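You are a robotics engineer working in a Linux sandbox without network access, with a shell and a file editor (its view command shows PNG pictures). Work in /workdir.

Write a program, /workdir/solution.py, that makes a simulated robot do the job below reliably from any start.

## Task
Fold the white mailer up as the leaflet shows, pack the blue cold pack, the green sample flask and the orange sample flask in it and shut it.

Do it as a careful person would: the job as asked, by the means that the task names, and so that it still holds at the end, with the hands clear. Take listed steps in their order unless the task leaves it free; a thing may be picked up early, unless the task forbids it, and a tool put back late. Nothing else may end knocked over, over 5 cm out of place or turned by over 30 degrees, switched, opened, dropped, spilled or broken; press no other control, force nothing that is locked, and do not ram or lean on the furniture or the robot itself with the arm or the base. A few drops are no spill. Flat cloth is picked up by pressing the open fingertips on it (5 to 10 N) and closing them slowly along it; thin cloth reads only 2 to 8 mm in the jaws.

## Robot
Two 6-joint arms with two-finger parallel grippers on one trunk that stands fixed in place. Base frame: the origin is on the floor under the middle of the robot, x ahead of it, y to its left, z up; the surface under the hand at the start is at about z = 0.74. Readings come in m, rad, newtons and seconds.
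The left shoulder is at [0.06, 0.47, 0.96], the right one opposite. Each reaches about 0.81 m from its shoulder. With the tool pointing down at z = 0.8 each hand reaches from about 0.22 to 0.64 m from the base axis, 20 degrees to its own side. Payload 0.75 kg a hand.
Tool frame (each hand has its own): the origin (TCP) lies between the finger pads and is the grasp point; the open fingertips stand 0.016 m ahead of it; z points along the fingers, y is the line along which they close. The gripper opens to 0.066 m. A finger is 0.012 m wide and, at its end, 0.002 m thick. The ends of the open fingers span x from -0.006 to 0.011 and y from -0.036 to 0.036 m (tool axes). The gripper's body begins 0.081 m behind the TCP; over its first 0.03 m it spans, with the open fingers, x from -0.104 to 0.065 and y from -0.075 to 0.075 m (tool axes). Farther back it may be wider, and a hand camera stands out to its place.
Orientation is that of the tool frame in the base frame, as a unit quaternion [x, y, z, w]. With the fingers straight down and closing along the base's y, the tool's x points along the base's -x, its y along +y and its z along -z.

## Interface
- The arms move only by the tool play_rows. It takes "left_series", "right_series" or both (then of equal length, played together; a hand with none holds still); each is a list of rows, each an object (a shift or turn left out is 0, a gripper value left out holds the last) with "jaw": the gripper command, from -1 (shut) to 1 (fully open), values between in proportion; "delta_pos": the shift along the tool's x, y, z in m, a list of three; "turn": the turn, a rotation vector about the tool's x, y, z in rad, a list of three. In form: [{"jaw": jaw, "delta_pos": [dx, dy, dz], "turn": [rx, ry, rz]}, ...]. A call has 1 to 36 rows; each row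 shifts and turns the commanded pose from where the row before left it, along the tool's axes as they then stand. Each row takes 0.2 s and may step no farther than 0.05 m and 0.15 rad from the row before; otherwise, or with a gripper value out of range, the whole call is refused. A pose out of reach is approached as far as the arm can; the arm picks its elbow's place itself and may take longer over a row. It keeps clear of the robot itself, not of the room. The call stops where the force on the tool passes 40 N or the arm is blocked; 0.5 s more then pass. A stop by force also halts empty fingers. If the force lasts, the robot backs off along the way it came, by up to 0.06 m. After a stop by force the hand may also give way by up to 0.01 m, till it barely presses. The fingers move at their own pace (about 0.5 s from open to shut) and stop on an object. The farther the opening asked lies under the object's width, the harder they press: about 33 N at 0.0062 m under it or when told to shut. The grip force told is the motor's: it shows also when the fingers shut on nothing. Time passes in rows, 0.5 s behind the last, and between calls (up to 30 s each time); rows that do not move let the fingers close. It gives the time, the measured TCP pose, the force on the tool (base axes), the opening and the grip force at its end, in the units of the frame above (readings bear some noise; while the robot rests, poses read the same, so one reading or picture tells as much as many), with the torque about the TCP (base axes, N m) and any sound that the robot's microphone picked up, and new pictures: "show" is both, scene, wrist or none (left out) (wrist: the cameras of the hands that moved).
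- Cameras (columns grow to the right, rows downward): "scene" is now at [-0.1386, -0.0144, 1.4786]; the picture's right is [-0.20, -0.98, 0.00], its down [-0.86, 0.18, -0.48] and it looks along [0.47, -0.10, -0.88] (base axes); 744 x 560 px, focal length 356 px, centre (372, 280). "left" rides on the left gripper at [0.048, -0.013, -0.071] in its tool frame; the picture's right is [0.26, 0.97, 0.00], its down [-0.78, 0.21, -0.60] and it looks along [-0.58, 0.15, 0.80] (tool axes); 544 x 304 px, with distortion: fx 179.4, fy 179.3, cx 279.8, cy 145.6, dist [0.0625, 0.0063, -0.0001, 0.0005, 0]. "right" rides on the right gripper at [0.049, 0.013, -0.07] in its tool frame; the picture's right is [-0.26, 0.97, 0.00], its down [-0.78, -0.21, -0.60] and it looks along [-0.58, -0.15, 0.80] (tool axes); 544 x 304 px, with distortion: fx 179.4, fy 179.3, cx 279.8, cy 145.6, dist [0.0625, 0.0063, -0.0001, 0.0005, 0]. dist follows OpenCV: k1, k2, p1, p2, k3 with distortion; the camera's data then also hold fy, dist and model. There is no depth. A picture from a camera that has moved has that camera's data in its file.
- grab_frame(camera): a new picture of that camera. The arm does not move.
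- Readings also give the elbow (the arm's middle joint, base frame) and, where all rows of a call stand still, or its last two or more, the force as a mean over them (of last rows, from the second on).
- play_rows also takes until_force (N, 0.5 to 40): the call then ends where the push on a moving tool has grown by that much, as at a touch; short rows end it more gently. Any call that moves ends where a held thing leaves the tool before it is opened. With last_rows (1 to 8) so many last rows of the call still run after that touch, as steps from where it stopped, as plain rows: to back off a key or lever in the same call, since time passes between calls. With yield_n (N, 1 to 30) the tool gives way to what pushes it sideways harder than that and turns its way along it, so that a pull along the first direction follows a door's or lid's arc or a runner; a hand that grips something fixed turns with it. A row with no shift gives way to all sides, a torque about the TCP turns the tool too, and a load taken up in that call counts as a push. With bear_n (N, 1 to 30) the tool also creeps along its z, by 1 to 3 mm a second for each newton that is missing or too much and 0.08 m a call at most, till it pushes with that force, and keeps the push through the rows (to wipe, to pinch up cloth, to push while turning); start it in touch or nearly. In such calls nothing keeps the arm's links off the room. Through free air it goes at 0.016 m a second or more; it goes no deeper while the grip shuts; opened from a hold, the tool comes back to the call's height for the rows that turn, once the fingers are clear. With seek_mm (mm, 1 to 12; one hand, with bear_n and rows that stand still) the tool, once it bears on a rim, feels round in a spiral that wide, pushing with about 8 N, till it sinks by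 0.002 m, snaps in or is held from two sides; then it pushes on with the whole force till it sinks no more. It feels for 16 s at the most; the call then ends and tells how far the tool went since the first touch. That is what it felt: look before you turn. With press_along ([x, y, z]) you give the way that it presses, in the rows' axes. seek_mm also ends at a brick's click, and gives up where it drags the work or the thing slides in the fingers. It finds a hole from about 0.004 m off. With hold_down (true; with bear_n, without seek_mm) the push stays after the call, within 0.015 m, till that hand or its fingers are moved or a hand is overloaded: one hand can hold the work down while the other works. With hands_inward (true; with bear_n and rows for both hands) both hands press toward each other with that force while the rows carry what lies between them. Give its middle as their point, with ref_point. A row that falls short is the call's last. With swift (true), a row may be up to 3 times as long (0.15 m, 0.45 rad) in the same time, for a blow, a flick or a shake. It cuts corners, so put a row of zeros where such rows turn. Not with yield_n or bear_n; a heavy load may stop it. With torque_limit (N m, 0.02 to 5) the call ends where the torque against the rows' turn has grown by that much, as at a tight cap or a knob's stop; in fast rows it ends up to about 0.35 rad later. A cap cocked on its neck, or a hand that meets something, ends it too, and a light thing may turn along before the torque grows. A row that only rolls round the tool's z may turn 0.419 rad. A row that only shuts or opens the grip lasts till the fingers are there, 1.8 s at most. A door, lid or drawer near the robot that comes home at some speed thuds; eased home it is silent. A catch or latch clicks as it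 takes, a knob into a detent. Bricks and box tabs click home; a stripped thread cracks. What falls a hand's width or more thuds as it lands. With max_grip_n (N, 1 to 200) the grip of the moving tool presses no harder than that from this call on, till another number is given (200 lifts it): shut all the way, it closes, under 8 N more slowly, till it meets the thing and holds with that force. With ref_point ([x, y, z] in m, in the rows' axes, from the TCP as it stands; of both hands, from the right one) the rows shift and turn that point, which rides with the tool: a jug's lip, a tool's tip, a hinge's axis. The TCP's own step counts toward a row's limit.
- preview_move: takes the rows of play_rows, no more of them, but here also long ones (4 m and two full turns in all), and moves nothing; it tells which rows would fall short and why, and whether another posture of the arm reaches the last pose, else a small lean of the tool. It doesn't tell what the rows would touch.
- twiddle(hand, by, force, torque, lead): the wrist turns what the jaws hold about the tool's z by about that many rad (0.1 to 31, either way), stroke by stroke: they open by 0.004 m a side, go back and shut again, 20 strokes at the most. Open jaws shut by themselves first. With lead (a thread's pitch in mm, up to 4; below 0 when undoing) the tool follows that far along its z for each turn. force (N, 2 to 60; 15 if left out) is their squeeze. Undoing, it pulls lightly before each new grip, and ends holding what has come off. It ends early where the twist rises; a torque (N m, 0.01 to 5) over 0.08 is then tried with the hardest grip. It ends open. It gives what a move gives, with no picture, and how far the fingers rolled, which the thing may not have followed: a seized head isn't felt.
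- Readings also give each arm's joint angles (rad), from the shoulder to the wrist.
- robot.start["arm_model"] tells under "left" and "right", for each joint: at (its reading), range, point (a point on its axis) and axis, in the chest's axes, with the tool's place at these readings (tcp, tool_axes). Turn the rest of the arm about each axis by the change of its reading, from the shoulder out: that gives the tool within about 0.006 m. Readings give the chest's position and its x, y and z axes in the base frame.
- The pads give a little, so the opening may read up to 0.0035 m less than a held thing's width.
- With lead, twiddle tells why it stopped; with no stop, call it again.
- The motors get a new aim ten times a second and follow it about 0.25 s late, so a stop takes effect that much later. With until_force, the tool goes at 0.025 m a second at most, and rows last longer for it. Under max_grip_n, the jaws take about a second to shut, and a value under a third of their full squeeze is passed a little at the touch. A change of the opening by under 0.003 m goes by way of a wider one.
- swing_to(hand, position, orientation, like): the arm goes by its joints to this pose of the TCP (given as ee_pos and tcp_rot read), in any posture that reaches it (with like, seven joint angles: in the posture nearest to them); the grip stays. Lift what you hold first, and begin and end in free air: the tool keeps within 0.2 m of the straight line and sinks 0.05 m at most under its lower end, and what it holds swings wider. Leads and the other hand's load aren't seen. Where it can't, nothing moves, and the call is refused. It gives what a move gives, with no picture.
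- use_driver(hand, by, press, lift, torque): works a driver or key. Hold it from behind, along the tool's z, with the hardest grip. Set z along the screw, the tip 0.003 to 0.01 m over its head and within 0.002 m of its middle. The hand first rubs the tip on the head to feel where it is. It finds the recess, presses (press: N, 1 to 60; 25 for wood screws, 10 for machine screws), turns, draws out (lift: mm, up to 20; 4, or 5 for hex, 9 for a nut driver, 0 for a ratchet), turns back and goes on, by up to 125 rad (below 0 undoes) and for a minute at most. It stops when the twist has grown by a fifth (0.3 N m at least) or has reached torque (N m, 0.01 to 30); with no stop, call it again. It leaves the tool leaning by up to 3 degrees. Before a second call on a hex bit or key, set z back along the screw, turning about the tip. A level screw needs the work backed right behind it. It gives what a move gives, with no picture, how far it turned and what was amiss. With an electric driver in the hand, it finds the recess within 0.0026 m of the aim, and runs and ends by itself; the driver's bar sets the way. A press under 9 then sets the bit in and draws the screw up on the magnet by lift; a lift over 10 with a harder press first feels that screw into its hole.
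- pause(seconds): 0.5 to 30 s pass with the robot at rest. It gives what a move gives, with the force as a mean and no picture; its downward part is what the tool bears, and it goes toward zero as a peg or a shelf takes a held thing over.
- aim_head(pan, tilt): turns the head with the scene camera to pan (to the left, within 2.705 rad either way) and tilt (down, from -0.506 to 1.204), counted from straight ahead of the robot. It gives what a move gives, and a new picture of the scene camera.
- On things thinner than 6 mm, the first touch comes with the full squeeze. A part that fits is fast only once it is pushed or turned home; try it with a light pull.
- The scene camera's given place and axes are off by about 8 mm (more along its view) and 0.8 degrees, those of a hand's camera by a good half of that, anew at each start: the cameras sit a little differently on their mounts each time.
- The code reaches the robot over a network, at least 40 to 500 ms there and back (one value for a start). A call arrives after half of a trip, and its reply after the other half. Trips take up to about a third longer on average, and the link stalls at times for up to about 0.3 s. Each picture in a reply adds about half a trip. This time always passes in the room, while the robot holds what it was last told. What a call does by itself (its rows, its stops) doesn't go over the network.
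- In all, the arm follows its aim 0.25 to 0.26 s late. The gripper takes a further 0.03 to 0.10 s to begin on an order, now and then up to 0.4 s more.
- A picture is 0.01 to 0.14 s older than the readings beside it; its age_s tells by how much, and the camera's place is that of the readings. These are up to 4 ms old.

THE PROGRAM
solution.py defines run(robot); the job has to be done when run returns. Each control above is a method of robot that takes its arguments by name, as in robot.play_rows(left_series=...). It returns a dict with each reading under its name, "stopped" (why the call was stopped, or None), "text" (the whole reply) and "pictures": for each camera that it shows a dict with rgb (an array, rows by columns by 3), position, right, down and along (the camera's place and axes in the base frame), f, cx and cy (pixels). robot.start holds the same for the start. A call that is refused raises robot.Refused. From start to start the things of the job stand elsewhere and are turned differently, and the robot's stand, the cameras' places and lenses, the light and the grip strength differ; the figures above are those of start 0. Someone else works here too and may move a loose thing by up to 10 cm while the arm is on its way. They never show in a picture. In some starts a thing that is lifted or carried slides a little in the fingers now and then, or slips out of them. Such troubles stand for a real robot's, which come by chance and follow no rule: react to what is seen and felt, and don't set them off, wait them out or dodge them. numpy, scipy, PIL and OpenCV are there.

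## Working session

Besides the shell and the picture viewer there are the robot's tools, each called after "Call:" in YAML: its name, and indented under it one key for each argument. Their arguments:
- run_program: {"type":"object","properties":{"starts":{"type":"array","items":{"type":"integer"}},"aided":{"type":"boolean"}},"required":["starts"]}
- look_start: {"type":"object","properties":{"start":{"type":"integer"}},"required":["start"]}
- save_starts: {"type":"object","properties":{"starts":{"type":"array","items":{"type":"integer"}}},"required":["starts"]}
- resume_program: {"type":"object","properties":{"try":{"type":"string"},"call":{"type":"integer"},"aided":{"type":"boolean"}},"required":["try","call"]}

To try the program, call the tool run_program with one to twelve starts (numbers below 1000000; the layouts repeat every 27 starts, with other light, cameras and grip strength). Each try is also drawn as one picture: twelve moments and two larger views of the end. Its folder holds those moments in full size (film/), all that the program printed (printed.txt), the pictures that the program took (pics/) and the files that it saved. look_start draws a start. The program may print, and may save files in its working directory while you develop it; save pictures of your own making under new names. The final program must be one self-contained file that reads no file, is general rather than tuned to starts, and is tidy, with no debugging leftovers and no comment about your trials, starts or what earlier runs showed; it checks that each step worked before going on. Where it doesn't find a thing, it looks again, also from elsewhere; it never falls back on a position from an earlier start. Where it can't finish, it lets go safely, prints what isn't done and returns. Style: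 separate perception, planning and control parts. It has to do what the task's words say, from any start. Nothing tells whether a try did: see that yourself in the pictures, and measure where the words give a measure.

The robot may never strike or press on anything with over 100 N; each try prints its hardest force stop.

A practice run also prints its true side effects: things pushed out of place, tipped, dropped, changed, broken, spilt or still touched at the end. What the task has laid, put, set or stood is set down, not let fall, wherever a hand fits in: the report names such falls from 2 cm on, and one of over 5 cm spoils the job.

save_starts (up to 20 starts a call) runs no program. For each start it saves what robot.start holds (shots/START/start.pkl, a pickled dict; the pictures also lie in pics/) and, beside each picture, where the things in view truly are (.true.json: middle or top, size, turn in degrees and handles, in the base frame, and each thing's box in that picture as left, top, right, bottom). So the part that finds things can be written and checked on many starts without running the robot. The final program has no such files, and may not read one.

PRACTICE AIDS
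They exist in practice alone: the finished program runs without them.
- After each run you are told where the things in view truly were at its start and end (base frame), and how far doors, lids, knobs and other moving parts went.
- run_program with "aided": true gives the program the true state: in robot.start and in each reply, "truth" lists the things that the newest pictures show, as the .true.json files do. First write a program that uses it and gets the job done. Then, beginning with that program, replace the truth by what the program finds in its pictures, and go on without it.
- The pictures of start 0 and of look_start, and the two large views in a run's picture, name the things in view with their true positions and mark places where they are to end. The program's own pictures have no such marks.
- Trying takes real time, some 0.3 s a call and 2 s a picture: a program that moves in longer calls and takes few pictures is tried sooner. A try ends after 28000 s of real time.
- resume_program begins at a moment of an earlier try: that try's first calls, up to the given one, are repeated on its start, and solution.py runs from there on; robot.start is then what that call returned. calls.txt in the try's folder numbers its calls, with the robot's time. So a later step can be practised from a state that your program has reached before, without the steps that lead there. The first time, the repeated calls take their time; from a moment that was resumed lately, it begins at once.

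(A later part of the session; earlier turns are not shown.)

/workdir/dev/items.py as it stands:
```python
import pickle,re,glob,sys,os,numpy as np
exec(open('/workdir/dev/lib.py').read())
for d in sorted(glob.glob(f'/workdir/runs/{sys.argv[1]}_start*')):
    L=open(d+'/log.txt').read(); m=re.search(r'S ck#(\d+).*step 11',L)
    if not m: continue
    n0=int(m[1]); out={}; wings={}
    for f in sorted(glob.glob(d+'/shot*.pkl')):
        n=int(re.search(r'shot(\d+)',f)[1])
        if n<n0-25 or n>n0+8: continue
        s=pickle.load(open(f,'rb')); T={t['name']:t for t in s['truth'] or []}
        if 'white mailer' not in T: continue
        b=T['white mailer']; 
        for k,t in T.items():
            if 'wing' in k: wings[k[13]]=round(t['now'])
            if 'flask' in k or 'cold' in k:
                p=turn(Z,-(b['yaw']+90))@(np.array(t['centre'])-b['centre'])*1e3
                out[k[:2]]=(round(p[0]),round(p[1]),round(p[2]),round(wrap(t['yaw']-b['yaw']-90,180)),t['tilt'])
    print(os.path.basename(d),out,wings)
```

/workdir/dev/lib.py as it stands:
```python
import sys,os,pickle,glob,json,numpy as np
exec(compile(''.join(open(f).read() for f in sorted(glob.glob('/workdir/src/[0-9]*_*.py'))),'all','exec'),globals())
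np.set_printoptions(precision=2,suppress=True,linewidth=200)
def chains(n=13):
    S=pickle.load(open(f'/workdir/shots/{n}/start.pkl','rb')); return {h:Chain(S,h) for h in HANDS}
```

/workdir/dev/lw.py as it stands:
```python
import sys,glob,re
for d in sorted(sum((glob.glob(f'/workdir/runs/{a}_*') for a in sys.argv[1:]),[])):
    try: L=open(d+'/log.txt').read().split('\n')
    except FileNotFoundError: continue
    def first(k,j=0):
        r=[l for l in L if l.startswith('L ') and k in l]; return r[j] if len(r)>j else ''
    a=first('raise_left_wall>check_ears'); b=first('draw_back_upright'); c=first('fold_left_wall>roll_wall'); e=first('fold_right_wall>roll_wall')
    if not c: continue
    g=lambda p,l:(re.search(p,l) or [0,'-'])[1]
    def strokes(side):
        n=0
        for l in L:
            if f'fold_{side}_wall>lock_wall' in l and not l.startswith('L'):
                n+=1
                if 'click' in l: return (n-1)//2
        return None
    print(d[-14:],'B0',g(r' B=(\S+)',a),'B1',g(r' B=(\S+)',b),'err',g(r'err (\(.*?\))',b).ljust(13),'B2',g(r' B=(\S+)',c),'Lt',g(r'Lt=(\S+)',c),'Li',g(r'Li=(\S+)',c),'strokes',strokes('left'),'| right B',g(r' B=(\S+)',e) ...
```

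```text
truly, at the end (base frame, m): white mailer middle [0.355, -0.089, 0.741], turned -91.0 degrees; blue cold pack middle [0.356, -0.122, 0.751], turned -1.0 degrees; green sample flask middle [0.356, -0.057, 0.752], turned 0.0 degrees; yellow cream spout middle [0.291, 0.262, 0.76], turned -55.0 degrees; white mailer left wall top middle [0.356, 0.002, 0.816], turned to 92.6 degrees (shut 90.0, open 0.0); white mailer left outer wall middle [0.356, 0.005, 0.779], turned to 89.6 degrees (shut 90.0, open 0.0); milk tank middle [0.515, 0.245, 0.782], turned -90.0 degrees; white mailer left inner wall middle [0.356, -0.002, 0.779], turned to 86.9 degrees (shut 90.0, open 0.0); white mailer left lid wing middle [0.358, -0.009, 0.786], turned to 94.0 degrees (shut 90.0, open 0.0); white mailer left back ear middle [0.388, 0.001, 0.777], turned to 89.5 degrees (shut 90.0, open 0.0); white mailer right wall top middle [0.354, -0.179, 0.816], turned to 90.8 degrees (shut 90.0, open 0.0); orange float middle [0.325, 0.415, 0.75], turned -90.0 degrees; brass bowl nut middle [0.215, 0.4, 0.746], turned -180.0 degrees; white mailer right outer wall middle [0.354, -0.182, 0.779], turned to 89.6 degrees (shut 90.0, open 0.0); white mailer right back ear middle [0.386, -0.179, 0.777], turned to 89.5 degrees (shut 90.0, open 0.0); white mailer right inner wall middle [0.354, -0.175, 0.779], turned to 88.6 degrees (shut 90.0, open 0.0)
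truly, parts that move: white mailer left inner wall turns from 90 (shut) to 0 (open) degrees: 0 at the start, -0.6 to 108.8 on the way, 86.9 at the end; white mailer left wall top turns from 90 (shut) to 0 (open) degrees: 0 at the start, -0.5 to 94.8 on the way, 92.6 at the end; white mailer left outer wall turns from 90 (shut) to 0 (open) degrees: -0 at the start, -0.5 to 90.3 on the way, 89.6 at the end; white mailer left front ear turns from 90 (shut) to 0 (open) degrees: -0 at the start, -0 to 156.6 on the way, 89.5 at the end; white mailer left back ear turns from 90 (shut) to 0 (open) degrees: 0 at the start, -70 to 136.4 on the way, 89.5 at the end; white mailer right wall top turns from 90 (shut) to 0 (open) degrees: 0 at the start, -0.2 to 96.1 on the way, 90.8 at the end; white mailer right outer wall turns from 90 (shut) to 0 (open) degrees: -0 at the start, -0.4 to 90.3 on the way, 89.6 at the end; white mailer right inner wall turns from 90 (shut) to 0 (open) degrees: 0 at the start, -0.1 to 110.2 on the way, 88.6 at the end

start 2039: the program ran to its end; ended at 704 s after 465 calls; force stops 0; side effects: none; picture: runs/124_start2039/film.png
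truly, at the start (base frame, m): white mailer middle [0.305, -0.209, 0.741], turned -90.0 degrees; blue cold pack middle [0.378, 0.101, 0.748], turned -3.0 degrees; white mailer inside top [0.309, -0.209, 0.743], turned -90.0 degrees; green sample flask middle [0.512, 0.029, 0.749], turned -82.0 degrees; orange sample flask middle [0.557, -0.465, 0.749], turned -121.0 degrees; white mailer right back ear middle [0.4, -0.325, 0.741], turned to 0.0 degrees (shut 90.0, open 0.0); white mailer right lid wing middle [0.496, -0.319, 0.741], turned to 0.0 degrees (shut 90.0, open 0.0); white mailer right wall top middle [0.305, -0.381, 0.741], turned to 0.0 degrees (shut 90.0, open 0.0); white mailer right outer wall middle [0.305, -0.34, 0.741], turned to -0.0 degrees (shut 90.0, open 0.0); white mailer right inner wall middle [0.305, -0.421, 0.741], turned to 0.0 degrees (shut 90.0, open 0.0); white mailer left inner wall middle [0.305, 0.003, 0.741], turned to 0.0 degrees (shut 90.0, open 0.0); white mailer left wall top middle [0.305, -0.037, 0.741], turned to 0.0 degrees (shut 90.0, open 0.0); white mailer back wall middle [0.402, -0.209, 0.741], turned to -0.0 degrees (shut 90.0, open 0.0); white mailer lid middle [0.496, -0.209, 0.741], turned to -0.0 degrees (shut 90.0, open 0.0); white mailer left outer wall middle [0.305, -0.078, 0.741], turned to -0.0 degrees (shut 90.0, open 0.0); white mailer left front ear middle [0.21, -0.092, 0.741], turned to -0.0 degrees (shut 90.0, open 0.0)
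truly, at the end (base frame, m): white mailer middle [0.362, -0.084, 0.741], turned -92.0 degrees; white mailer inside top [0.366, -0.084, 0.743], turned -92.0 degrees; green sample flask middle [0.363, -0.056, 0.752], turned -3.0 degrees; yellow cream spout middle [0.291, 0.262, 0.76], turned -55.0 degrees; white mailer left wall top middle [0.365, 0.006, 0.816], turned to 92.0 degrees (shut 90.0, open 0.0); white mailer left outer wall middle [0.365, 0.009, 0.779], turned to 89.6 degrees (shut 90.0, open 0.0); milk tank middle [0.515, 0.245, 0.782], turned -90.0 degrees; white mailer left inner wall middle [0.365, 0.002, 0.779], turned to 87.4 degrees (shut 90.0, open 0.0); white mailer left back ear middle [0.399, 0.005, 0.779], turned to 89.5 degrees (shut 90.0, open 0.0); white mailer right wall top middle [0.358, -0.174, 0.817], turned to 90.2 degrees (shut 90.0, open 0.0); orange float middle [0.325, 0.415, 0.75], turned -90.0 degrees; brass bowl nut middle [0.215, 0.4, 0.746], turned -180.0 degrees; white mailer right outer wall middle [0.358, -0.178, 0.779], turned to 89.6 degrees (shut 90.0, open 0.0); white mailer lid middle [0.368, -0.084, 0.814], turned to 95.6 degrees (shut 90.0, open 0.0); white mailer right inner wall middle [0.359, -0.171, 0.78], turned to 89.3 degrees (shut 90.0, open 0.0); white mailer right lid wing middle [0.366, -0.165, 0.786], turned to 93.5 degrees (shut 90.0, open 0.0)
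truly, parts that move: white mailer right back ear turns from 90 (shut) to 0 (open) degrees: 0 at the start, -68.8 to 149.8 on the way, 89.5 at the end; white mailer right lid wing turns from 90 (shut) to 0 (open) degrees: 0 at the start, -9.2 to 172 on the way, 93.5 at the end; white mailer right wall top turns from 90 (shut) to 0 (open) degrees: 0 at the start, -0.2 to 95 on the way, 90.2 at the end; white mailer right outer wall turns from 90 (shut) to 0 (open) degrees: -0 at the start, -0.6 to 90.3 on the way, 89.6 at the end; white mailer right inner wall turns from 90 (shut) to 0 (open) degrees: 0 at the start, -0.2 to 110.1 on the way, 89.3 at the end; white mailer left inner wall turns from 90 (shut) to 0 (open) degrees: 0 at the start, 0 to 109.3 on the way, 87.4 at the end; white mailer left wall top turns from 90 (shut) to 0 (open) degrees: 0 at the start, -0.5 to 98.1 on the way, 92 at the end; white mailer back wall turns from 90 (shut) to 0 (open) degrees: -0 at the start, -0.6 to 160.4 on the way, 86.6 at the end

start 2040: the program ran to its end; ended at 830 s after 457 calls; force stops 0; side effects: none; picture: runs/124_start2040/film.png
truly, at the start (base frame, m): white mailer middle [0.259, -0.212, 0.741], turned -76.0 degrees; blue cold pack middle [0.411, 0.067, 0.748], turned -23.0 degrees; white mailer inside top [0.263, -0.211, 0.743], turned -76.0 degrees; green sample flask middle [0.589, 0.0, 0.749], turned -82.0 degrees; orange sample flask middle [0.558, -0.398, 0.749], turned -108.0 degrees; white mailer left back ear middle [0.322, -0.076, 0.741], turned to 0.0 degrees (shut 90.0, open 0.0); white mailer left wall top middle [0.216, -0.046, 0.741], turned to 0.0 degrees (shut 90.0, open 0.0); white mailer left inner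 wall middle [0.206, -0.007, 0.741], turned to 0.0 degrees (shut 90.0, open 0.0); white mailer left outer wall middle [0.226, -0.085, 0.741], turned to -0.0 degrees (shut 90.0, open 0.0); white mailer left lid wing middle [0.416, -0.058, 0.741], turned to 0.0 degrees (shut 90.0, open 0.0); white mailer back wall middle [0.353, -0.188, 0.741], turned to -0.0 degrees (shut 90.0, open 0.0); white mailer right inner wall middle [0.312, -0.418, 0.741], turned to 0.0 degrees (shut 90.0, open 0.0); white mailer right wall top middle [0.302, -0.379, 0.741], turned to 0.0 degrees (shut 90.0, open 0.0); white mailer right outer wall middle [0.292, -0.339, 0.741], turned to -0.0 degrees (shut 90.0, open 0.0); white mailer lid middle [0.444, -0.164, 0.741], turned to -0.0 degrees (shut 90.0, open 0.0); white mailer right back ear middle [0.38, -0.301, 0.741], turned to 0.0 degrees (shut 90.0, open 0.0)
truly, at the end (base frame, m): white mailer middle [0.364, -0.084, 0.741], turned -93.0 degrees; blue cold pack middle [0.362, -0.118, 0.751], turned -4.0 degrees; green sample flask middle [0.37, -0.054, 0.752], turned -3.0 degrees; yellow cream spout middle [0.291, 0.262, 0.76], turned -55.0 degrees; white mailer left wall top middle [0.368, 0.007, 0.816], turned to 92.4 degrees (shut 90.0, open 0.0); white mailer left outer wall middle [0.368, 0.01, 0.779], turned to 89.6 degrees (shut 90.0, open 0.0); milk tank middle [0.515, 0.245, 0.782], turned -90.0 degrees; white mailer left inner wall middle [0.368, 0.003, 0.779], turned to 87.1 degrees (shut 90.0, open 0.0); white mailer left back ear middle [0.401, 0.005, 0.778], turned to 89.5 degrees (shut 90.0, open 0.0); orange float middle [0.325, 0.415, 0.75], turned -90.0 degrees; white mailer right wall top middle [0.359, -0.174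, 0.816], turned to 90.9 degrees (shut 90.0, open 0.0); brass bowl nut middle [0.215, 0.4, 0.746], turned 180.0 degrees; white mailer lid middle [0.367, -0.084, 0.814], turned to 93.5 degrees (shut 90.0, open 0.0); white mailer right outer wall middle [0.359, -0.177, 0.779], turned to 89.6 degrees (shut 90.0, open 0.0); white mailer right inner wall middle [0.359, -0.17, 0.779], turned to 88.6 degrees (shut 90.0, open 0.0); white mailer right lid wing middle [0.364, -0.163, 0.786], turned to 94.7 degrees (shut 90.0, open 0.0)
truly, parts that move: white mailer left back ear turns from 90 (shut) to 0 (open) degrees: 0 at the start, -73.9 to 137.9 on the way, 89.5 at the end; white mailer left wall top turns from 90 (shut) to 0 (open) degrees: 0 at the start, -0.7 to 97.7 on the way, 92.4 at the end; white mailer left inner wall turns from 90 (shut) to 0 (open) degrees: 0 at the start, 0 to 109.8 on the way, 87.1 at the end; white mailer left outer wall turns from 90 (shut) to 0 (open) degrees: -0 at the start, -0.6 to 90.4 on the way, 89.6 at the end; white mailer left lid wing turns from 90 (shut) to 0 (open) degrees: 0 at the start, -10.8 to 172 on the way, 95 at the end; white mailer back wall turns from 90 (shut) to 0 (open) degrees: -0 at the start, -0.6 to 161.6 on the way, 88.8 at the end; white mailer right inner wall turns from 90 (shut) to 0 (open) degrees: 0 at the start, -0.2 to 109.2 on the way, 88.6 at the end; white mailer right wall top turns from 90 (shut) to 0 (open) degrees: 0 at the start, -0.2 to 95.9 on the way, 90.9 at the end

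start 2042: the program ran to its end; ended at 654 s after 430 calls; force stops 0; side effects: none; picture: runs/124_start2042/film.png
truly, at the start (base frame, m): white mailer middle [0.275, -0.233, 0.741], turned -82.0 degrees; blue cold pack middle [0.444, 0.109, 0.748], turned -2.0 degrees; white mailer inside top [0.279, -0.233, 0.743], turned -82.0 degrees; green sample flask middle [0.553, -0.033, 0.749], turned -50.0 degrees; orange sample flask middle [0.42, -0.458, 0.749], turned -93.0 degrees; white mailer left back ear middle [0.354, -0.106, 0.741], turned to 0.0 degrees (shut 90.0, open 0.0); white mailer left inner wall middle [0.247, -0.023, 0.741], turned to 0.0 degrees (shut 90.0, open 0.0); white mailer left wall top middle [0.253, -0.063, 0.741], turned to 0.0 degrees (shut 90.0, open 0.0); white mailer left outer wall middle [0.258, -0.104, 0.741], turned to -0.0 degrees (shut 90.0, open 0.0); white mailer left lid wing middle [0.45, -0.099, 0.741], turned to 0.0 degrees (shut 90.0, open 0.0); white mailer right back ear middle [0.385, -0.336, 0.741], turned to 0.0 degrees (shut 90.0, open 0.0); white mailer right wall top middle [0.298, -0.404, 0.741], turned to 0.0 degrees (shut 90.0, open 0.0); white mailer right inner wall middle [0.303, -0.444, 0.741], turned to 0.0 degrees (shut 90.0, open 0.0); white mailer right lid wing middle [0.479, -0.318, 0.741], turned to 0.0 degrees (shut 90.0, open 0.0); white mailer right outer wall middle [0.292, -0.363, 0.741], turned to -0.0 degrees (shut 90.0, open 0.0); white mailer back wall middle [0.371, -0.221, 0.741], turned to -0.0 degrees (shut 90.0, open 0.0)
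truly, at the end (base frame, m): blue cold pack middle [0.352, -0.123, 0.751], turned -5.0 degrees; white mailer inside top [0.357, -0.087, 0.743], turned -92.0 degrees; green sample flask middle [0.35, -0.055, 0.752], turned -4.0 degrees; yellow cream spout middle [0.291, 0.262, 0.76], turned -55.0 degrees; white mailer left wall top middle [0.356, 0.004, 0.816], turned to 91.8 degrees (shut 90.0, open 0.0); white mailer left outer wall middle [0.356, 0.007, 0.779], turned to 89.6 degrees (shut 90.0, open 0.0); milk tank middle [0.515, 0.245, 0.782], turned -90.0 degrees; white mailer left inner wall middle [0.356, 0.0, 0.779], turned to 87.6 degrees (shut 90.0, open 0.0); white mailer right wall top middle [0.349, -0.177, 0.817], turned to 89.8 degrees (shut 90.0, open 0.0); orange float middle [0.325, 0.415, 0.75], turned -90.0 degrees; brass bowl nut middle [0.215, 0.4, 0.746], turned 180.0 degrees; white mailer right outer wall middle [0.349, -0.18, 0.779], turned to 89.6 degrees (shut 90.0, open 0.0); white mailer right inner wall middle [0.349, -0.173, 0.78], turned to 89.6 degrees (shut 90.0, open 0.0); white mailer lid middle [0.356, -0.087, 0.814], turned to 93.8 degrees (shut 90.0, open 0.0); white mailer right lid wing middle [0.354, -0.167, 0.786], turned to 93.5 degrees (shut 90.0, open 0.0); blue float chamber middle [0.47, 0.415, 0.758], turned -90.0 degrees
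truly, parts that move: white mailer left back ear turns from 90 (shut) to 0 (open) degrees: 0 at the start, -71.1 to 141.3 on the way, 89.5 at the end; white mailer left inner wall turns from 90 (shut) to 0 (open) degrees: 0 at the start, 0 to 110 on the way, 87.6 at the end; white mailer left wall top turns from 90 (shut) to 0 (open) degrees: 0 at the start, -1 to 96.7 on the way, 91.8 at the end; white mailer left outer wall turns from 90 (shut) to 0 (open) degrees: -0 at the start, -1.4 to 90.4 on the way, 89.6 at the end; white mailer left lid wing turns from 90 (shut) to 0 (open) degrees: 0 at the start, -6.9 to 172 on the way, 93.6 at the end; white mailer right back ear turns from 90 (shut) to 0 (open) degrees: 0 at the start, -71.1 to 156.6 on the way, 89.5 at the end; white mailer right wall top turns from 90 (shut) to 0 (open) degrees: 0 at the start, -0.3 to 95.8 on the way, 89.8 at the end; white mailer right inner wall turns from 90 (shut) to 0 (open) degrees: 0 at the start, -0.3 to 110.6 on the way, 89.6 at the end

start 2043: the program ran to its end; ended at 767 s after 464 calls; force stops 0; side effects: none; picture: runs/124_start2043/film.png
truly, at the start (base frame, m): white mailer middle [0.295, -0.201, 0.741], turned -80.0 degrees; blue cold pack middle [0.383, 0.082, 0.748], turned -4.0 degrees; white mailer inside top [0.299, -0.2, 0.743], turned -80.0 degrees; green sample flask middle [0.537, 0.043, 0.749], turned -108.0 degrees; orange sample flask middle [0.467, -0.375, 0.749], turned -78.0 degrees; white mailer right back ear middle [0.41, -0.298, 0.741], turned to 0.0 degrees (shut 90.0, open 0.0); white mailer right outer wall middle [0.319, -0.33, 0.741], turned to -0.0 degrees (shut 90.0, open 0.0); white mailer right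 wall top middle [0.326, -0.37, 0.741], turned to 0.0 degrees (shut 90.0, open 0.0); white mailer right inner wall middle [0.333, -0.409, 0.741], turned to 0.0 degrees (shut 90.0, open 0.0); white mailer left inner wall middle [0.257, 0.008, 0.741], turned to 0.0 degrees (shut 90.0, open 0.0); white mailer right lid wing middle [0.503, -0.275, 0.741], turned to 0.0 degrees (shut 90.0, open 0.0); white mailer left wall top middle [0.265, -0.032, 0.741], turned to 0.0 degrees (shut 90.0, open 0.0); white mailer left outer wall middle [0.272, -0.072, 0.741], turned to -0.0 degrees (shut 90.0, open 0.0); white mailer back wall middle [0.39, -0.183, 0.741], turned to -0.0 degrees (shut 90.0, open 0.0); white mailer left back ear middle [0.368, -0.069, 0.741], turned to 0.0 degrees (shut 90.0, open 0.0); white mailer right front ear middle [0.222, -0.332, 0.741], turned to -0.0 degrees (shut 90.0, open 0.0)
truly, at the end (base frame, m): white mailer middle [0.352, -0.081, 0.741], turned -92.0 degrees; green sample flask middle [0.356, -0.049, 0.752], turned -2.0 degrees; yellow cream spout middle [0.291, 0.262, 0.76], turned -55.0 degrees; white mailer left wall top middle [0.356, 0.009, 0.816], turned to 92.4 degrees (shut 90.0, open 0.0); white mailer left outer wall middle [0.356, 0.013, 0.779], turned to 89.6 degrees (shut 90.0, open 0.0); white mailer left inner wall middle [0.355, 0.005, 0.779], turned to 87.1 degrees (shut 90.0, open 0.0); milk tank middle [0.515, 0.245, 0.782], turned -90.0 degrees; orange float middle [0.325, 0.415, 0.75], turned -90.0 degrees; white mailer right wall top middle [0.348, -0.171, 0.816], turned to 91.1 degrees (shut 90.0, open 0.0); brass bowl nut middle [0.215, 0.4, 0.746], turned -180.0 degrees; white mailer lid middle [0.355, -0.081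, 0.814], turned to 93.6 degrees (shut 90.0, open 0.0); white mailer right outer wall middle [0.348, -0.174, 0.779], turned to 89.6 degrees (shut 90.0, open 0.0); white mailer right inner wall middle [0.348, -0.167, 0.779], turned to 88.4 degrees (shut 90.0, open 0.0); white mailer right lid wing middle [0.353, -0.161, 0.786], turned to 94.1 degrees (shut 90.0, open 0.0); white mailer front wall middle [0.289, -0.078, 0.779], turned to 84.6 degrees (shut 90.0, open 0.0); white mailer tuck flap middle [0.297, -0.079, 0.778], turned to 85.7 degrees (shut 90.0, open 0.0)
truly, parts that move: white mailer right back ear turns from 90 (shut) to 0 (open) degrees: 0 at the start, -72.6 to 154.8 on the way, 89.5 at the end; white mailer right outer wall turns from 90 (shut) to 0 (open) degrees: -0 at the start, -0.1 to 90.3 on the way, 89.6 at the end; white mailer right wall top turns from 90 (shut) to 0 (open) degrees: 0 at the start, -0.2 to 96.5 on the way, 91.1 at the end; white mailer right inner wall turns from 90 (shut) to 0 (open) degrees: 0 at the start, -0.2 to 110.4 on the way, 88.4 at the end; white mailer left inner wall turns from 90 (shut) to 0 (open) degrees: 0 at the start, 0 to 109.7 on the way, 87.1 at the end; white mailer right lid wing turns from 90 (shut) to 0 (open) degrees: 0 at the start, -7.7 to 172 on the way, 94.1 at the end; white mailer left wall top turns from 90 (shut) to 0 (open) degrees: 0 at the start, -1.1 to 98 on the way, 92.4 at the end; white mailer left outer wall turns from 90 (shut) to 0 (open) degrees: -0 at the start, -1.5 to 90.4 on the way, 89.6 at the end

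start 2044: the program ran to its end; ended at 779 s after 448 calls; force stops 0; side effects: none; picture: runs/124_start2044/film.png
truly, at the start (base frame, m): white mailer middle [0.258, -0.173, 0.741], turned -79.0 degrees; blue cold pack middle [0.354, 0.087, 0.748], turned -25.0 degrees; white mailer inside top [0.262, -0.172, 0.743], turned -79.0 degrees; green sample flask middle [0.567, 0.027, 0.749], turned -102.0 degrees; orange sample flask middle [0.47, -0.416, 0.749], turned -99.0 degrees; white mailer left back ear middle [0.329, -0.04, 0.741], turned to 0.0 degrees (shut 90.0, open 0.0); white mailer left lid wing middle [0.424, -0.028, 0.741], turned to 0.0 degrees (shut 90.0, open 0.0); white mailer left inner wall middle [0.217, 0.035, 0.741], turned to 0.0 degrees (shut 90.0, open 0.0); white mailer left wall top middle [0.224, -0.004, 0.741], turned to 0.0 degrees (shut 90.0, open 0.0); white mailer left outer wall middle [0.232, -0.045, 0.741], turned to -0.0 degrees (shut 90.0, open 0.0); white mailer back wall middle [0.353, -0.154, 0.741], turned to -0.0 degrees (shut 90.0, open 0.0); white mailer lid middle [0.446, -0.136, 0.741], turned to -0.0 degrees (shut 90.0, open 0.0); yellow cream spout middle [0.291, 0.262, 0.76], turned -55.0 degrees; milk tank middle [0.515, 0.245, 0.782], turned -90.0 degrees; white mailer right outer wall middle [0.283, -0.302, 0.741], turned to -0.0 degrees (shut 90.0, open 0.0); white mailer right back ear middle [0.374, -0.269, 0.741], turned to 0.0 degrees (shut 90.0, open 0.0)
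truly, at the end (base frame, m): white mailer middle [0.365, -0.088, 0.741], turned -91.0 degrees; green sample flask middle [0.364, -0.058, 0.752], turned -1.0 degrees; yellow cream spout middle [0.291, 0.262, 0.76], turned -55.0 degrees; white mailer left wall top middle [0.367, 0.002, 0.816], turned to 92.1 degrees (shut 90.0, open 0.0); white mailer left outer wall middle [0.367, 0.005, 0.779], turned to 89.6 degrees (shut 90.0, open 0.0); milk tank middle [0.515, 0.245, 0.782], turned -90.0 degrees; white mailer left inner wall middle [0.366, -0.002, 0.779], turned to 87.4 degrees (shut 90.0, open 0.0); white mailer right wall top middle [0.363, -0.178, 0.816], turned to 90.4 degrees (shut 90.0, open 0.0); orange float middle [0.325, 0.415, 0.75], turned -90.0 degrees; brass bowl nut middle [0.215, 0.4, 0.746], turned 180.0 degrees; white mailer right outer wall middle [0.363, -0.182, 0.779], turned to 89.6 degrees (shut 90.0, open 0.0); white mailer lid middle [0.365, -0.088, 0.814], turned to 91.3 degrees (shut 90.0, open 0.0); white mailer right inner wall middle [0.363, -0.174, 0.78], turned to 89.0 degrees (shut 90.0, open 0.0); white mailer right lid wing middle [0.365, -0.168, 0.786], turned to 94.7 degrees (shut 90.0, open 0.0); blue float chamber middle [0.47, 0.415, 0.758], turned -90.0 degrees; white mailer front wall middle [0.302, -0.087, 0.779], turned to 84.5 degrees (shut 90.0, open 0.0)
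truly, parts that move: white mailer left back ear turns from 90 (shut) to 0 (open) degrees: 0 at the start, -74 to 141.5 on the way, 89.5 at the end; white mailer left lid wing turns from 90 (shut) to 0 (open) degrees: 0 at the start, -9.2 to 172 on the way, 94.6 at the end; white mailer left inner wall turns from 90 (shut) to 0 (open) degrees: 0 at the start, 0 to 110.2 on the way, 87.4 at the end; white mailer left wall top turns from 90 (shut) to 0 (open) degrees: 0 at the start, -0.8 to 97.6 on the way, 92.1 at the end; white mailer left outer wall turns from 90 (shut) to 0 (open) degrees: -0 at the start, -0.3 to 90.3 on the way, 89.6 at the end; white mailer back wall turns from 90 (shut) to 0 (open) degrees: -0 at the start, -1 to 161.6 on the way, 91 at the end; white mailer lid turns from 90 (shut) to 0 (open) degrees: -0 at the start, -22.3 to 91.3 on the way, 91.3 at the end; white mailer right outer wall turns from 90 (shut) to 0 (open) degrees: -0 at the start, -0 to 90.3 on the way, 89.6 at the end

start 2045: the program ran to its end; ended at 730 s after 471 calls; force stops 0; side effects: none; picture: runs/124_start2045/film.png
truly, at the start (base frame, m): white mailer middle [0.276, -0.197, 0.741], turned -111.0 degrees; blue cold pack middle [0.383, 0.09, 0.748], turned 5.0 degrees; white mailer inside top [0.28, -0.199, 0.743], turned -111.0 degrees; green sample flask middle [0.517, 0.012, 0.749], turned -105.0 degrees; orange sample flask middle [0.526, -0.476, 0.749], turned -72.0 degrees; white mailer left inner wall middle [0.351, 0.001, 0.741], turned to 0.0 degrees (shut 90.0, open 0.0); white mailer left wall top middle [0.337, -0.036, 0.741], turned to 0.0 degrees (shut 90.0, open 0.0); white mailer left front ear middle [0.228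, -0.055, 0.741], turned to -0.0 degrees (shut 90.0, open 0.0); white mailer left outer wall middle [0.322, -0.075, 0.741], turned to -0.0 degrees (shut 90.0, open 0.0); white mailer left back ear middle [0.406, -0.122, 0.741], turned to 0.0 degrees (shut 90.0, open 0.0); white mailer front wall middle [0.186, -0.163, 0.741], turned to -0.0 degrees (shut 90.0, open 0.0); white mailer right back ear middle [0.324, -0.34, 0.741], turned to 0.0 degrees (shut 90.0, open 0.0); white mailer right lid wing middle [0.416, -0.368, 0.741], turned to 0.0 degrees (shut 90.0, open 0.0); white mailer back wall middle [0.366, -0.231, 0.741], turned to -0.0 degrees (shut 90.0, open 0.0); yellow cream spout middle [0.291, 0.262, 0.76], turned -55.0 degrees; white mailer lid middle [0.455, -0.265, 0.741], turned to -0.0 degrees (shut 90.0, open 0.0)
truly, at the end (base frame, m): white mailer middle [0.362, -0.084, 0.741], turned -92.0 degrees; white mailer inside top [0.366, -0.084, 0.743], turned -92.0 degrees; green sample flask middle [0.366, -0.053, 0.752], turned -2.0 degrees; yellow cream spout middle [0.291, 0.262, 0.76], turned -55.0 degrees; white mailer left wall top middle [0.365, 0.006, 0.816], turned to 92.2 degrees (shut 90.0, open 0.0); white mailer left outer wall middle [0.365, 0.009, 0.779], turned to 89.6 degrees (shut 90.0, open 0.0); milk tank middle [0.515, 0.245, 0.782], turned -90.0 degrees; white mailer left inner wall middle [0.365, 0.002, 0.779], turned to 87.3 degrees (shut 90.0, open 0.0); orange float middle [0.325, 0.415, 0.75], turned -90.0 degrees; white mailer right wall top middle [0.36, -0.174, 0.816], turned to 91.2 degrees (shut 90.0, open 0.0); brass bowl nut middle [0.215, 0.4, 0.746], turned -180.0 degrees; white mailer right outer wall middle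 [0.36, -0.178, 0.779], turned to 89.6 degrees (shut 90.0, open 0.0); white mailer lid middle [0.364, -0.084, 0.814], turned to 92.2 degrees (shut 90.0, open 0.0); white mailer right inner wall middle [0.36, -0.171, 0.779], turned to 88.3 degrees (shut 90.0, open 0.0); white mailer right lid wing middle [0.363, -0.165, 0.786], turned to 93.5 degrees (shut 90.0, open 0.0); blue float chamber middle [0.47, 0.415, 0.758], turned -90.0 degrees
truly, parts that move: white mailer left inner wall turns from 90 (shut) to 0 (open) degrees: 0 at the start, 0 to 110.1 on the way, 87.3 at the end; white mailer left wall top turns from 90 (shut) to 0 (open) degrees: 0 at the start, -0.7 to 97.1 on the way, 92.2 at the end; white mailer left front ear turns from 90 (shut) to 0 (open) degrees: -0 at the start, -0 to 153.7 on the way, 89.5 at the end; white mailer left outer wall turns from 90 (shut) to 0 (open) degrees: -0 at the start, -1.1 to 90.4 on the way, 89.6 at the end; white mailer left back ear turns from 90 (shut) to 0 (open) degrees: 0 at the start, -73 to 141.7 on the way, 89.5 at the end; white mailer front wall turns from 90 (shut) to 0 (open) degrees: -0 at the start, -0 to 91 on the way, 84.6 at the end; white mailer right back ear turns from 90 (shut) to 0 (open) degrees: 0 at the start, -73 to 159.2 on the way, 89.5 at the end; white mailer right lid wing turns from 90 (shut) to 0 (open) degrees: 0 at the start, -1.4 to 172 on the way, 93.5 at the end
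```

```bash
cd /workdir && for d in runs/124_*; do echo "== $d: $(tail -1 $d/printed.txt | cut -c1-150)"; grep '^T' $d/log.txt | cut -c1-170; grep '^S END' $d/log.txt | cut -c1-200; done; python3 dev/items.py 124; python3 dev/lw.py 124
```

```text
== runs/124_start2033: 
T #183 TROUBLE fold_left_wall>roll_wall: the left wall does not roll over
T #209 TROUBLE fold_left_wall>roll_wall: the left wall does not roll over
S END ck#506 t856 real 690 (358 -84 -1.2) LFe=90 LBe=90 Lo=90 Lt=92 Li=87 Rt=90 Lw=95
== runs/124_start2034: 
S END ck#452 t682 real 565 (351 -85 -1.7) LFe=90 LBe=90 Lo=90 Lt=92 Li=88 Rt=89 Lw=93
== runs/124_start2035: 
S END ck#454 t734 real 602 (360 -85 0.2) LFe=90 LBe=90 Lo=90 Lt=91 Li=88 Rt=90 Lw=94
== runs/124_start2036: 
S END ck#458 t814 real 650 (362 -87 -1.2) LFe=90 LBe=90 Lo=90 Lt=92 Li=87 Ro=90 Rt=91 Lw=95
== runs/124_start2037: 
S END ck#444 t741 real 605 (342 -84 -2.1) LFe=90 LBe=90 Lo=90 Lt=92 Li=87 Rt=91 Lw=94
== runs/124_start2038: 
S END ck#446 t735 real 588 (360 -87 -0.9) LFe=90 LBe=90 Lo=90 Lt=93 Li=87 Rt=91 Lw=94
== runs/124_start2039: 
S END ck#464 t703 real 580 (353 -85 -2.2) LFe=90 LBe=90 Lo=90 Lt=92 Li=87 Rt=90 Lw=94
== runs/124_start2040: 
S END ck#456 t829 real 640 (355 -83 -2.6) LBe=90 Lo=90 Lt=92 Li=87 Rt=91 lid=94 Lw=95
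== runs/124_start2042: 
S END ck#429 t653 real 556 (353 -87 -2.0) LFe=90 LBe=90 Lo=90 Lt=92 Li=88 Rt=90 Lw=94
== runs/124_start2043: 
S END ck#463 t766 real 607 (352 -82 -2.0) LFe=90 LBe=90 Lo=90 Lt=92 Li=87 Rt=91 Lw=94
== runs/124_start2044: 
S END ck#447 t777 real 613 (359 -86 -0.7) LFe=90 LBe=90 Lo=90 Lt=92 Li=87 Rt=90 Lw=95
== runs/124_start2045: 
T #351 TROUBLE pack>set_in>travel: a move was stopped in row 10 (right hand): the held thing left the tool; the commanded pose is now the measured one
S END ck#470 t730 real 601 (356 -84 -1.6) LFe=90 LBe=90 Lo=90 Lt=92 Li=87 Rt=91 Lw=94
124_start2033 {'bl': (2, -34, 10, 0, 0), 'gr': (6, 31, 11, 0, 0), 'or': (5, -23, 28, 1, 0)} {'r': 95, 'l': 95}
124_start2034 {'bl': (-3, -32, 10, -2, 0), 'gr': (0, 31, 11, 0, 0), 'or': (0, -24, 28, 1, 0)} {'r': 94, 'l': 94}
124_start2035 {'bl': (-3, -35, 10, -2, 0), 'gr': (4, 31, 11, -1, 0), 'or': (6, -21, 28, 1, 0)} {'r': 94, 'l': 94}
124_start2036 {'bl': (-3, -34, 10, -2, 0), 'gr': (3, 29, 11, -1, 0), 'or': (5, -21, 28, 1, 0)} {'r': 95, 'l': 95}
124_start2037 {'bl': (-1, -33, 10, 0, 0), 'gr': (3, 31, 11, 0, 0), 'or': (3, -23, 28, -1, 0)} {'r': 94, 'l': 94}
124_start2038 {'bl': (1, -33, 10, -1, 0), 'gr': (0, 31, 11, 1, 0), 'or': (4, -21, 28, 2, 0)} {'r': 94, 'l': 94}
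124_start2039 {'bl': (-2, -38, 10, -2, 0), 'gr': (-1, 28, 11, 0, 0), 'or': (5, -24, 28, 0, 0)} {'r': 94, 'l': 94}
124_start2040 {'bl': (0, -34, 10, -1, 0), 'gr': (5, 30, 11, 0, 0), 'or': (2, -24, 28, 0, 0)} {'r': 95, 'l': 95}
124_start2042 {'bl': (0, -36, 10, -3, 0), 'gr': (-4, 31, 11, -2, 0), 'or': (4, -22, 28, -1, 0)} {'r': 94, 'l': 94}
124_start2043 {'bl': (3, -34, 10, -1, 0), 'gr': (3, 32, 11, 0, 0), 'or': (7, -23, 28, 1, 0)} {'r': 94, 'l': 94}
124_start2044 {'bl': (2, -35, 10, -1, 0), 'gr': (-2, 30, 11, 0, 0), 'or': (4, -22, 28, 1, 0)} {'r': 95, 'l': 95}
124_start2045 {'bl': (3, -33, 10, -2, 0), 'gr': (4, 31, 11, -1, 0), 'or': (2, -21, 28, 0, 0)} {'r': 94, 'l': 94}
/124_start2033 B0 79/80 B1 89/90 err (2 -1 -0.6)   B2 90/91 Lt 97 Li 58 strokes 3 | right B 88/89 Rt - Ri 64 strokes 3
/124_start2034 B0 77/78 B1 90/91 err (-1 -0 -0.0)  B2 90/90 Lt 98 Li 56 strokes 2 | right B 87/87 Rt 96 Ri 61 strokes 3
/124_start2035 B0 77/78 B1 90/91 err (2 1 -0.8)    B2 89/90 Lt 98 Li 56 strokes 3 | right B 87/88 Rt - Ri 63 strokes 3
/124_start2036 B0 78/79 B1 89/91 err (1 1 -0.5)    B2 88/90 Lt 98 Li 56 strokes 2 | right B 87/nan Rt 95 Ri 65 strokes 3
/124_start2037 B0 77/77 B1 85/86 err (2 0 -0.8)    B2 84/86 Lt 97 Li 57 strokes 3 | right B 84/85 Rt 94 Ri 63 strokes 3
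/124_start2038 B0 78/79 B1 88/88 err (2 -1 -0.5)   B2 86/87 Lt - Li 56 strokes 1 | right B 86/86 Rt 96 Ri 61 strokes 3
/124_start2039 B0 78/79 B1 84/85 err (2 -0 -0.5)   B2 85/86 Lt 98 Li 56 strokes 3 | right B 84/85 Rt 94 Ri 65 strokes 3
/124_start2040 B0 78/79 B1 90/92 err (3 -2 -0.7)   B2 89/91 Lt 98 Li 56 strokes 2 | right B 86/87 Rt 95 Ri 65 strokes 3
/124_start2042 B0 77/78 B1 89/90 err (2 -2 -0.7)   B2 88/89 Lt 96 Li 58 strokes 3 | right B 86/nan Rt 95 Ri 66 strokes 3
/124_start2043 B0 78/79 B1 89/90 err (2 -1 -0.6)   B2 89/90 Lt 98 Li 56 strokes 3 | right B 87/87 Rt 96 Ri 65 strokes 3
/124_start2044 B0 78/79 B1 90/91 err (2 -1 -0.7)   B2 90/91 Lt 98 Li 56 strokes 3 | right B 88/89 Rt 96 Ri 64 strokes 3
/124_start2045 B0 79/79 B1 91/91 err (1 -0 -0.3)   B2 91/91 Lt 96 Li 56 strokes 3 | right B 88/88 Rt 95 Ri 64 strokes 3
```

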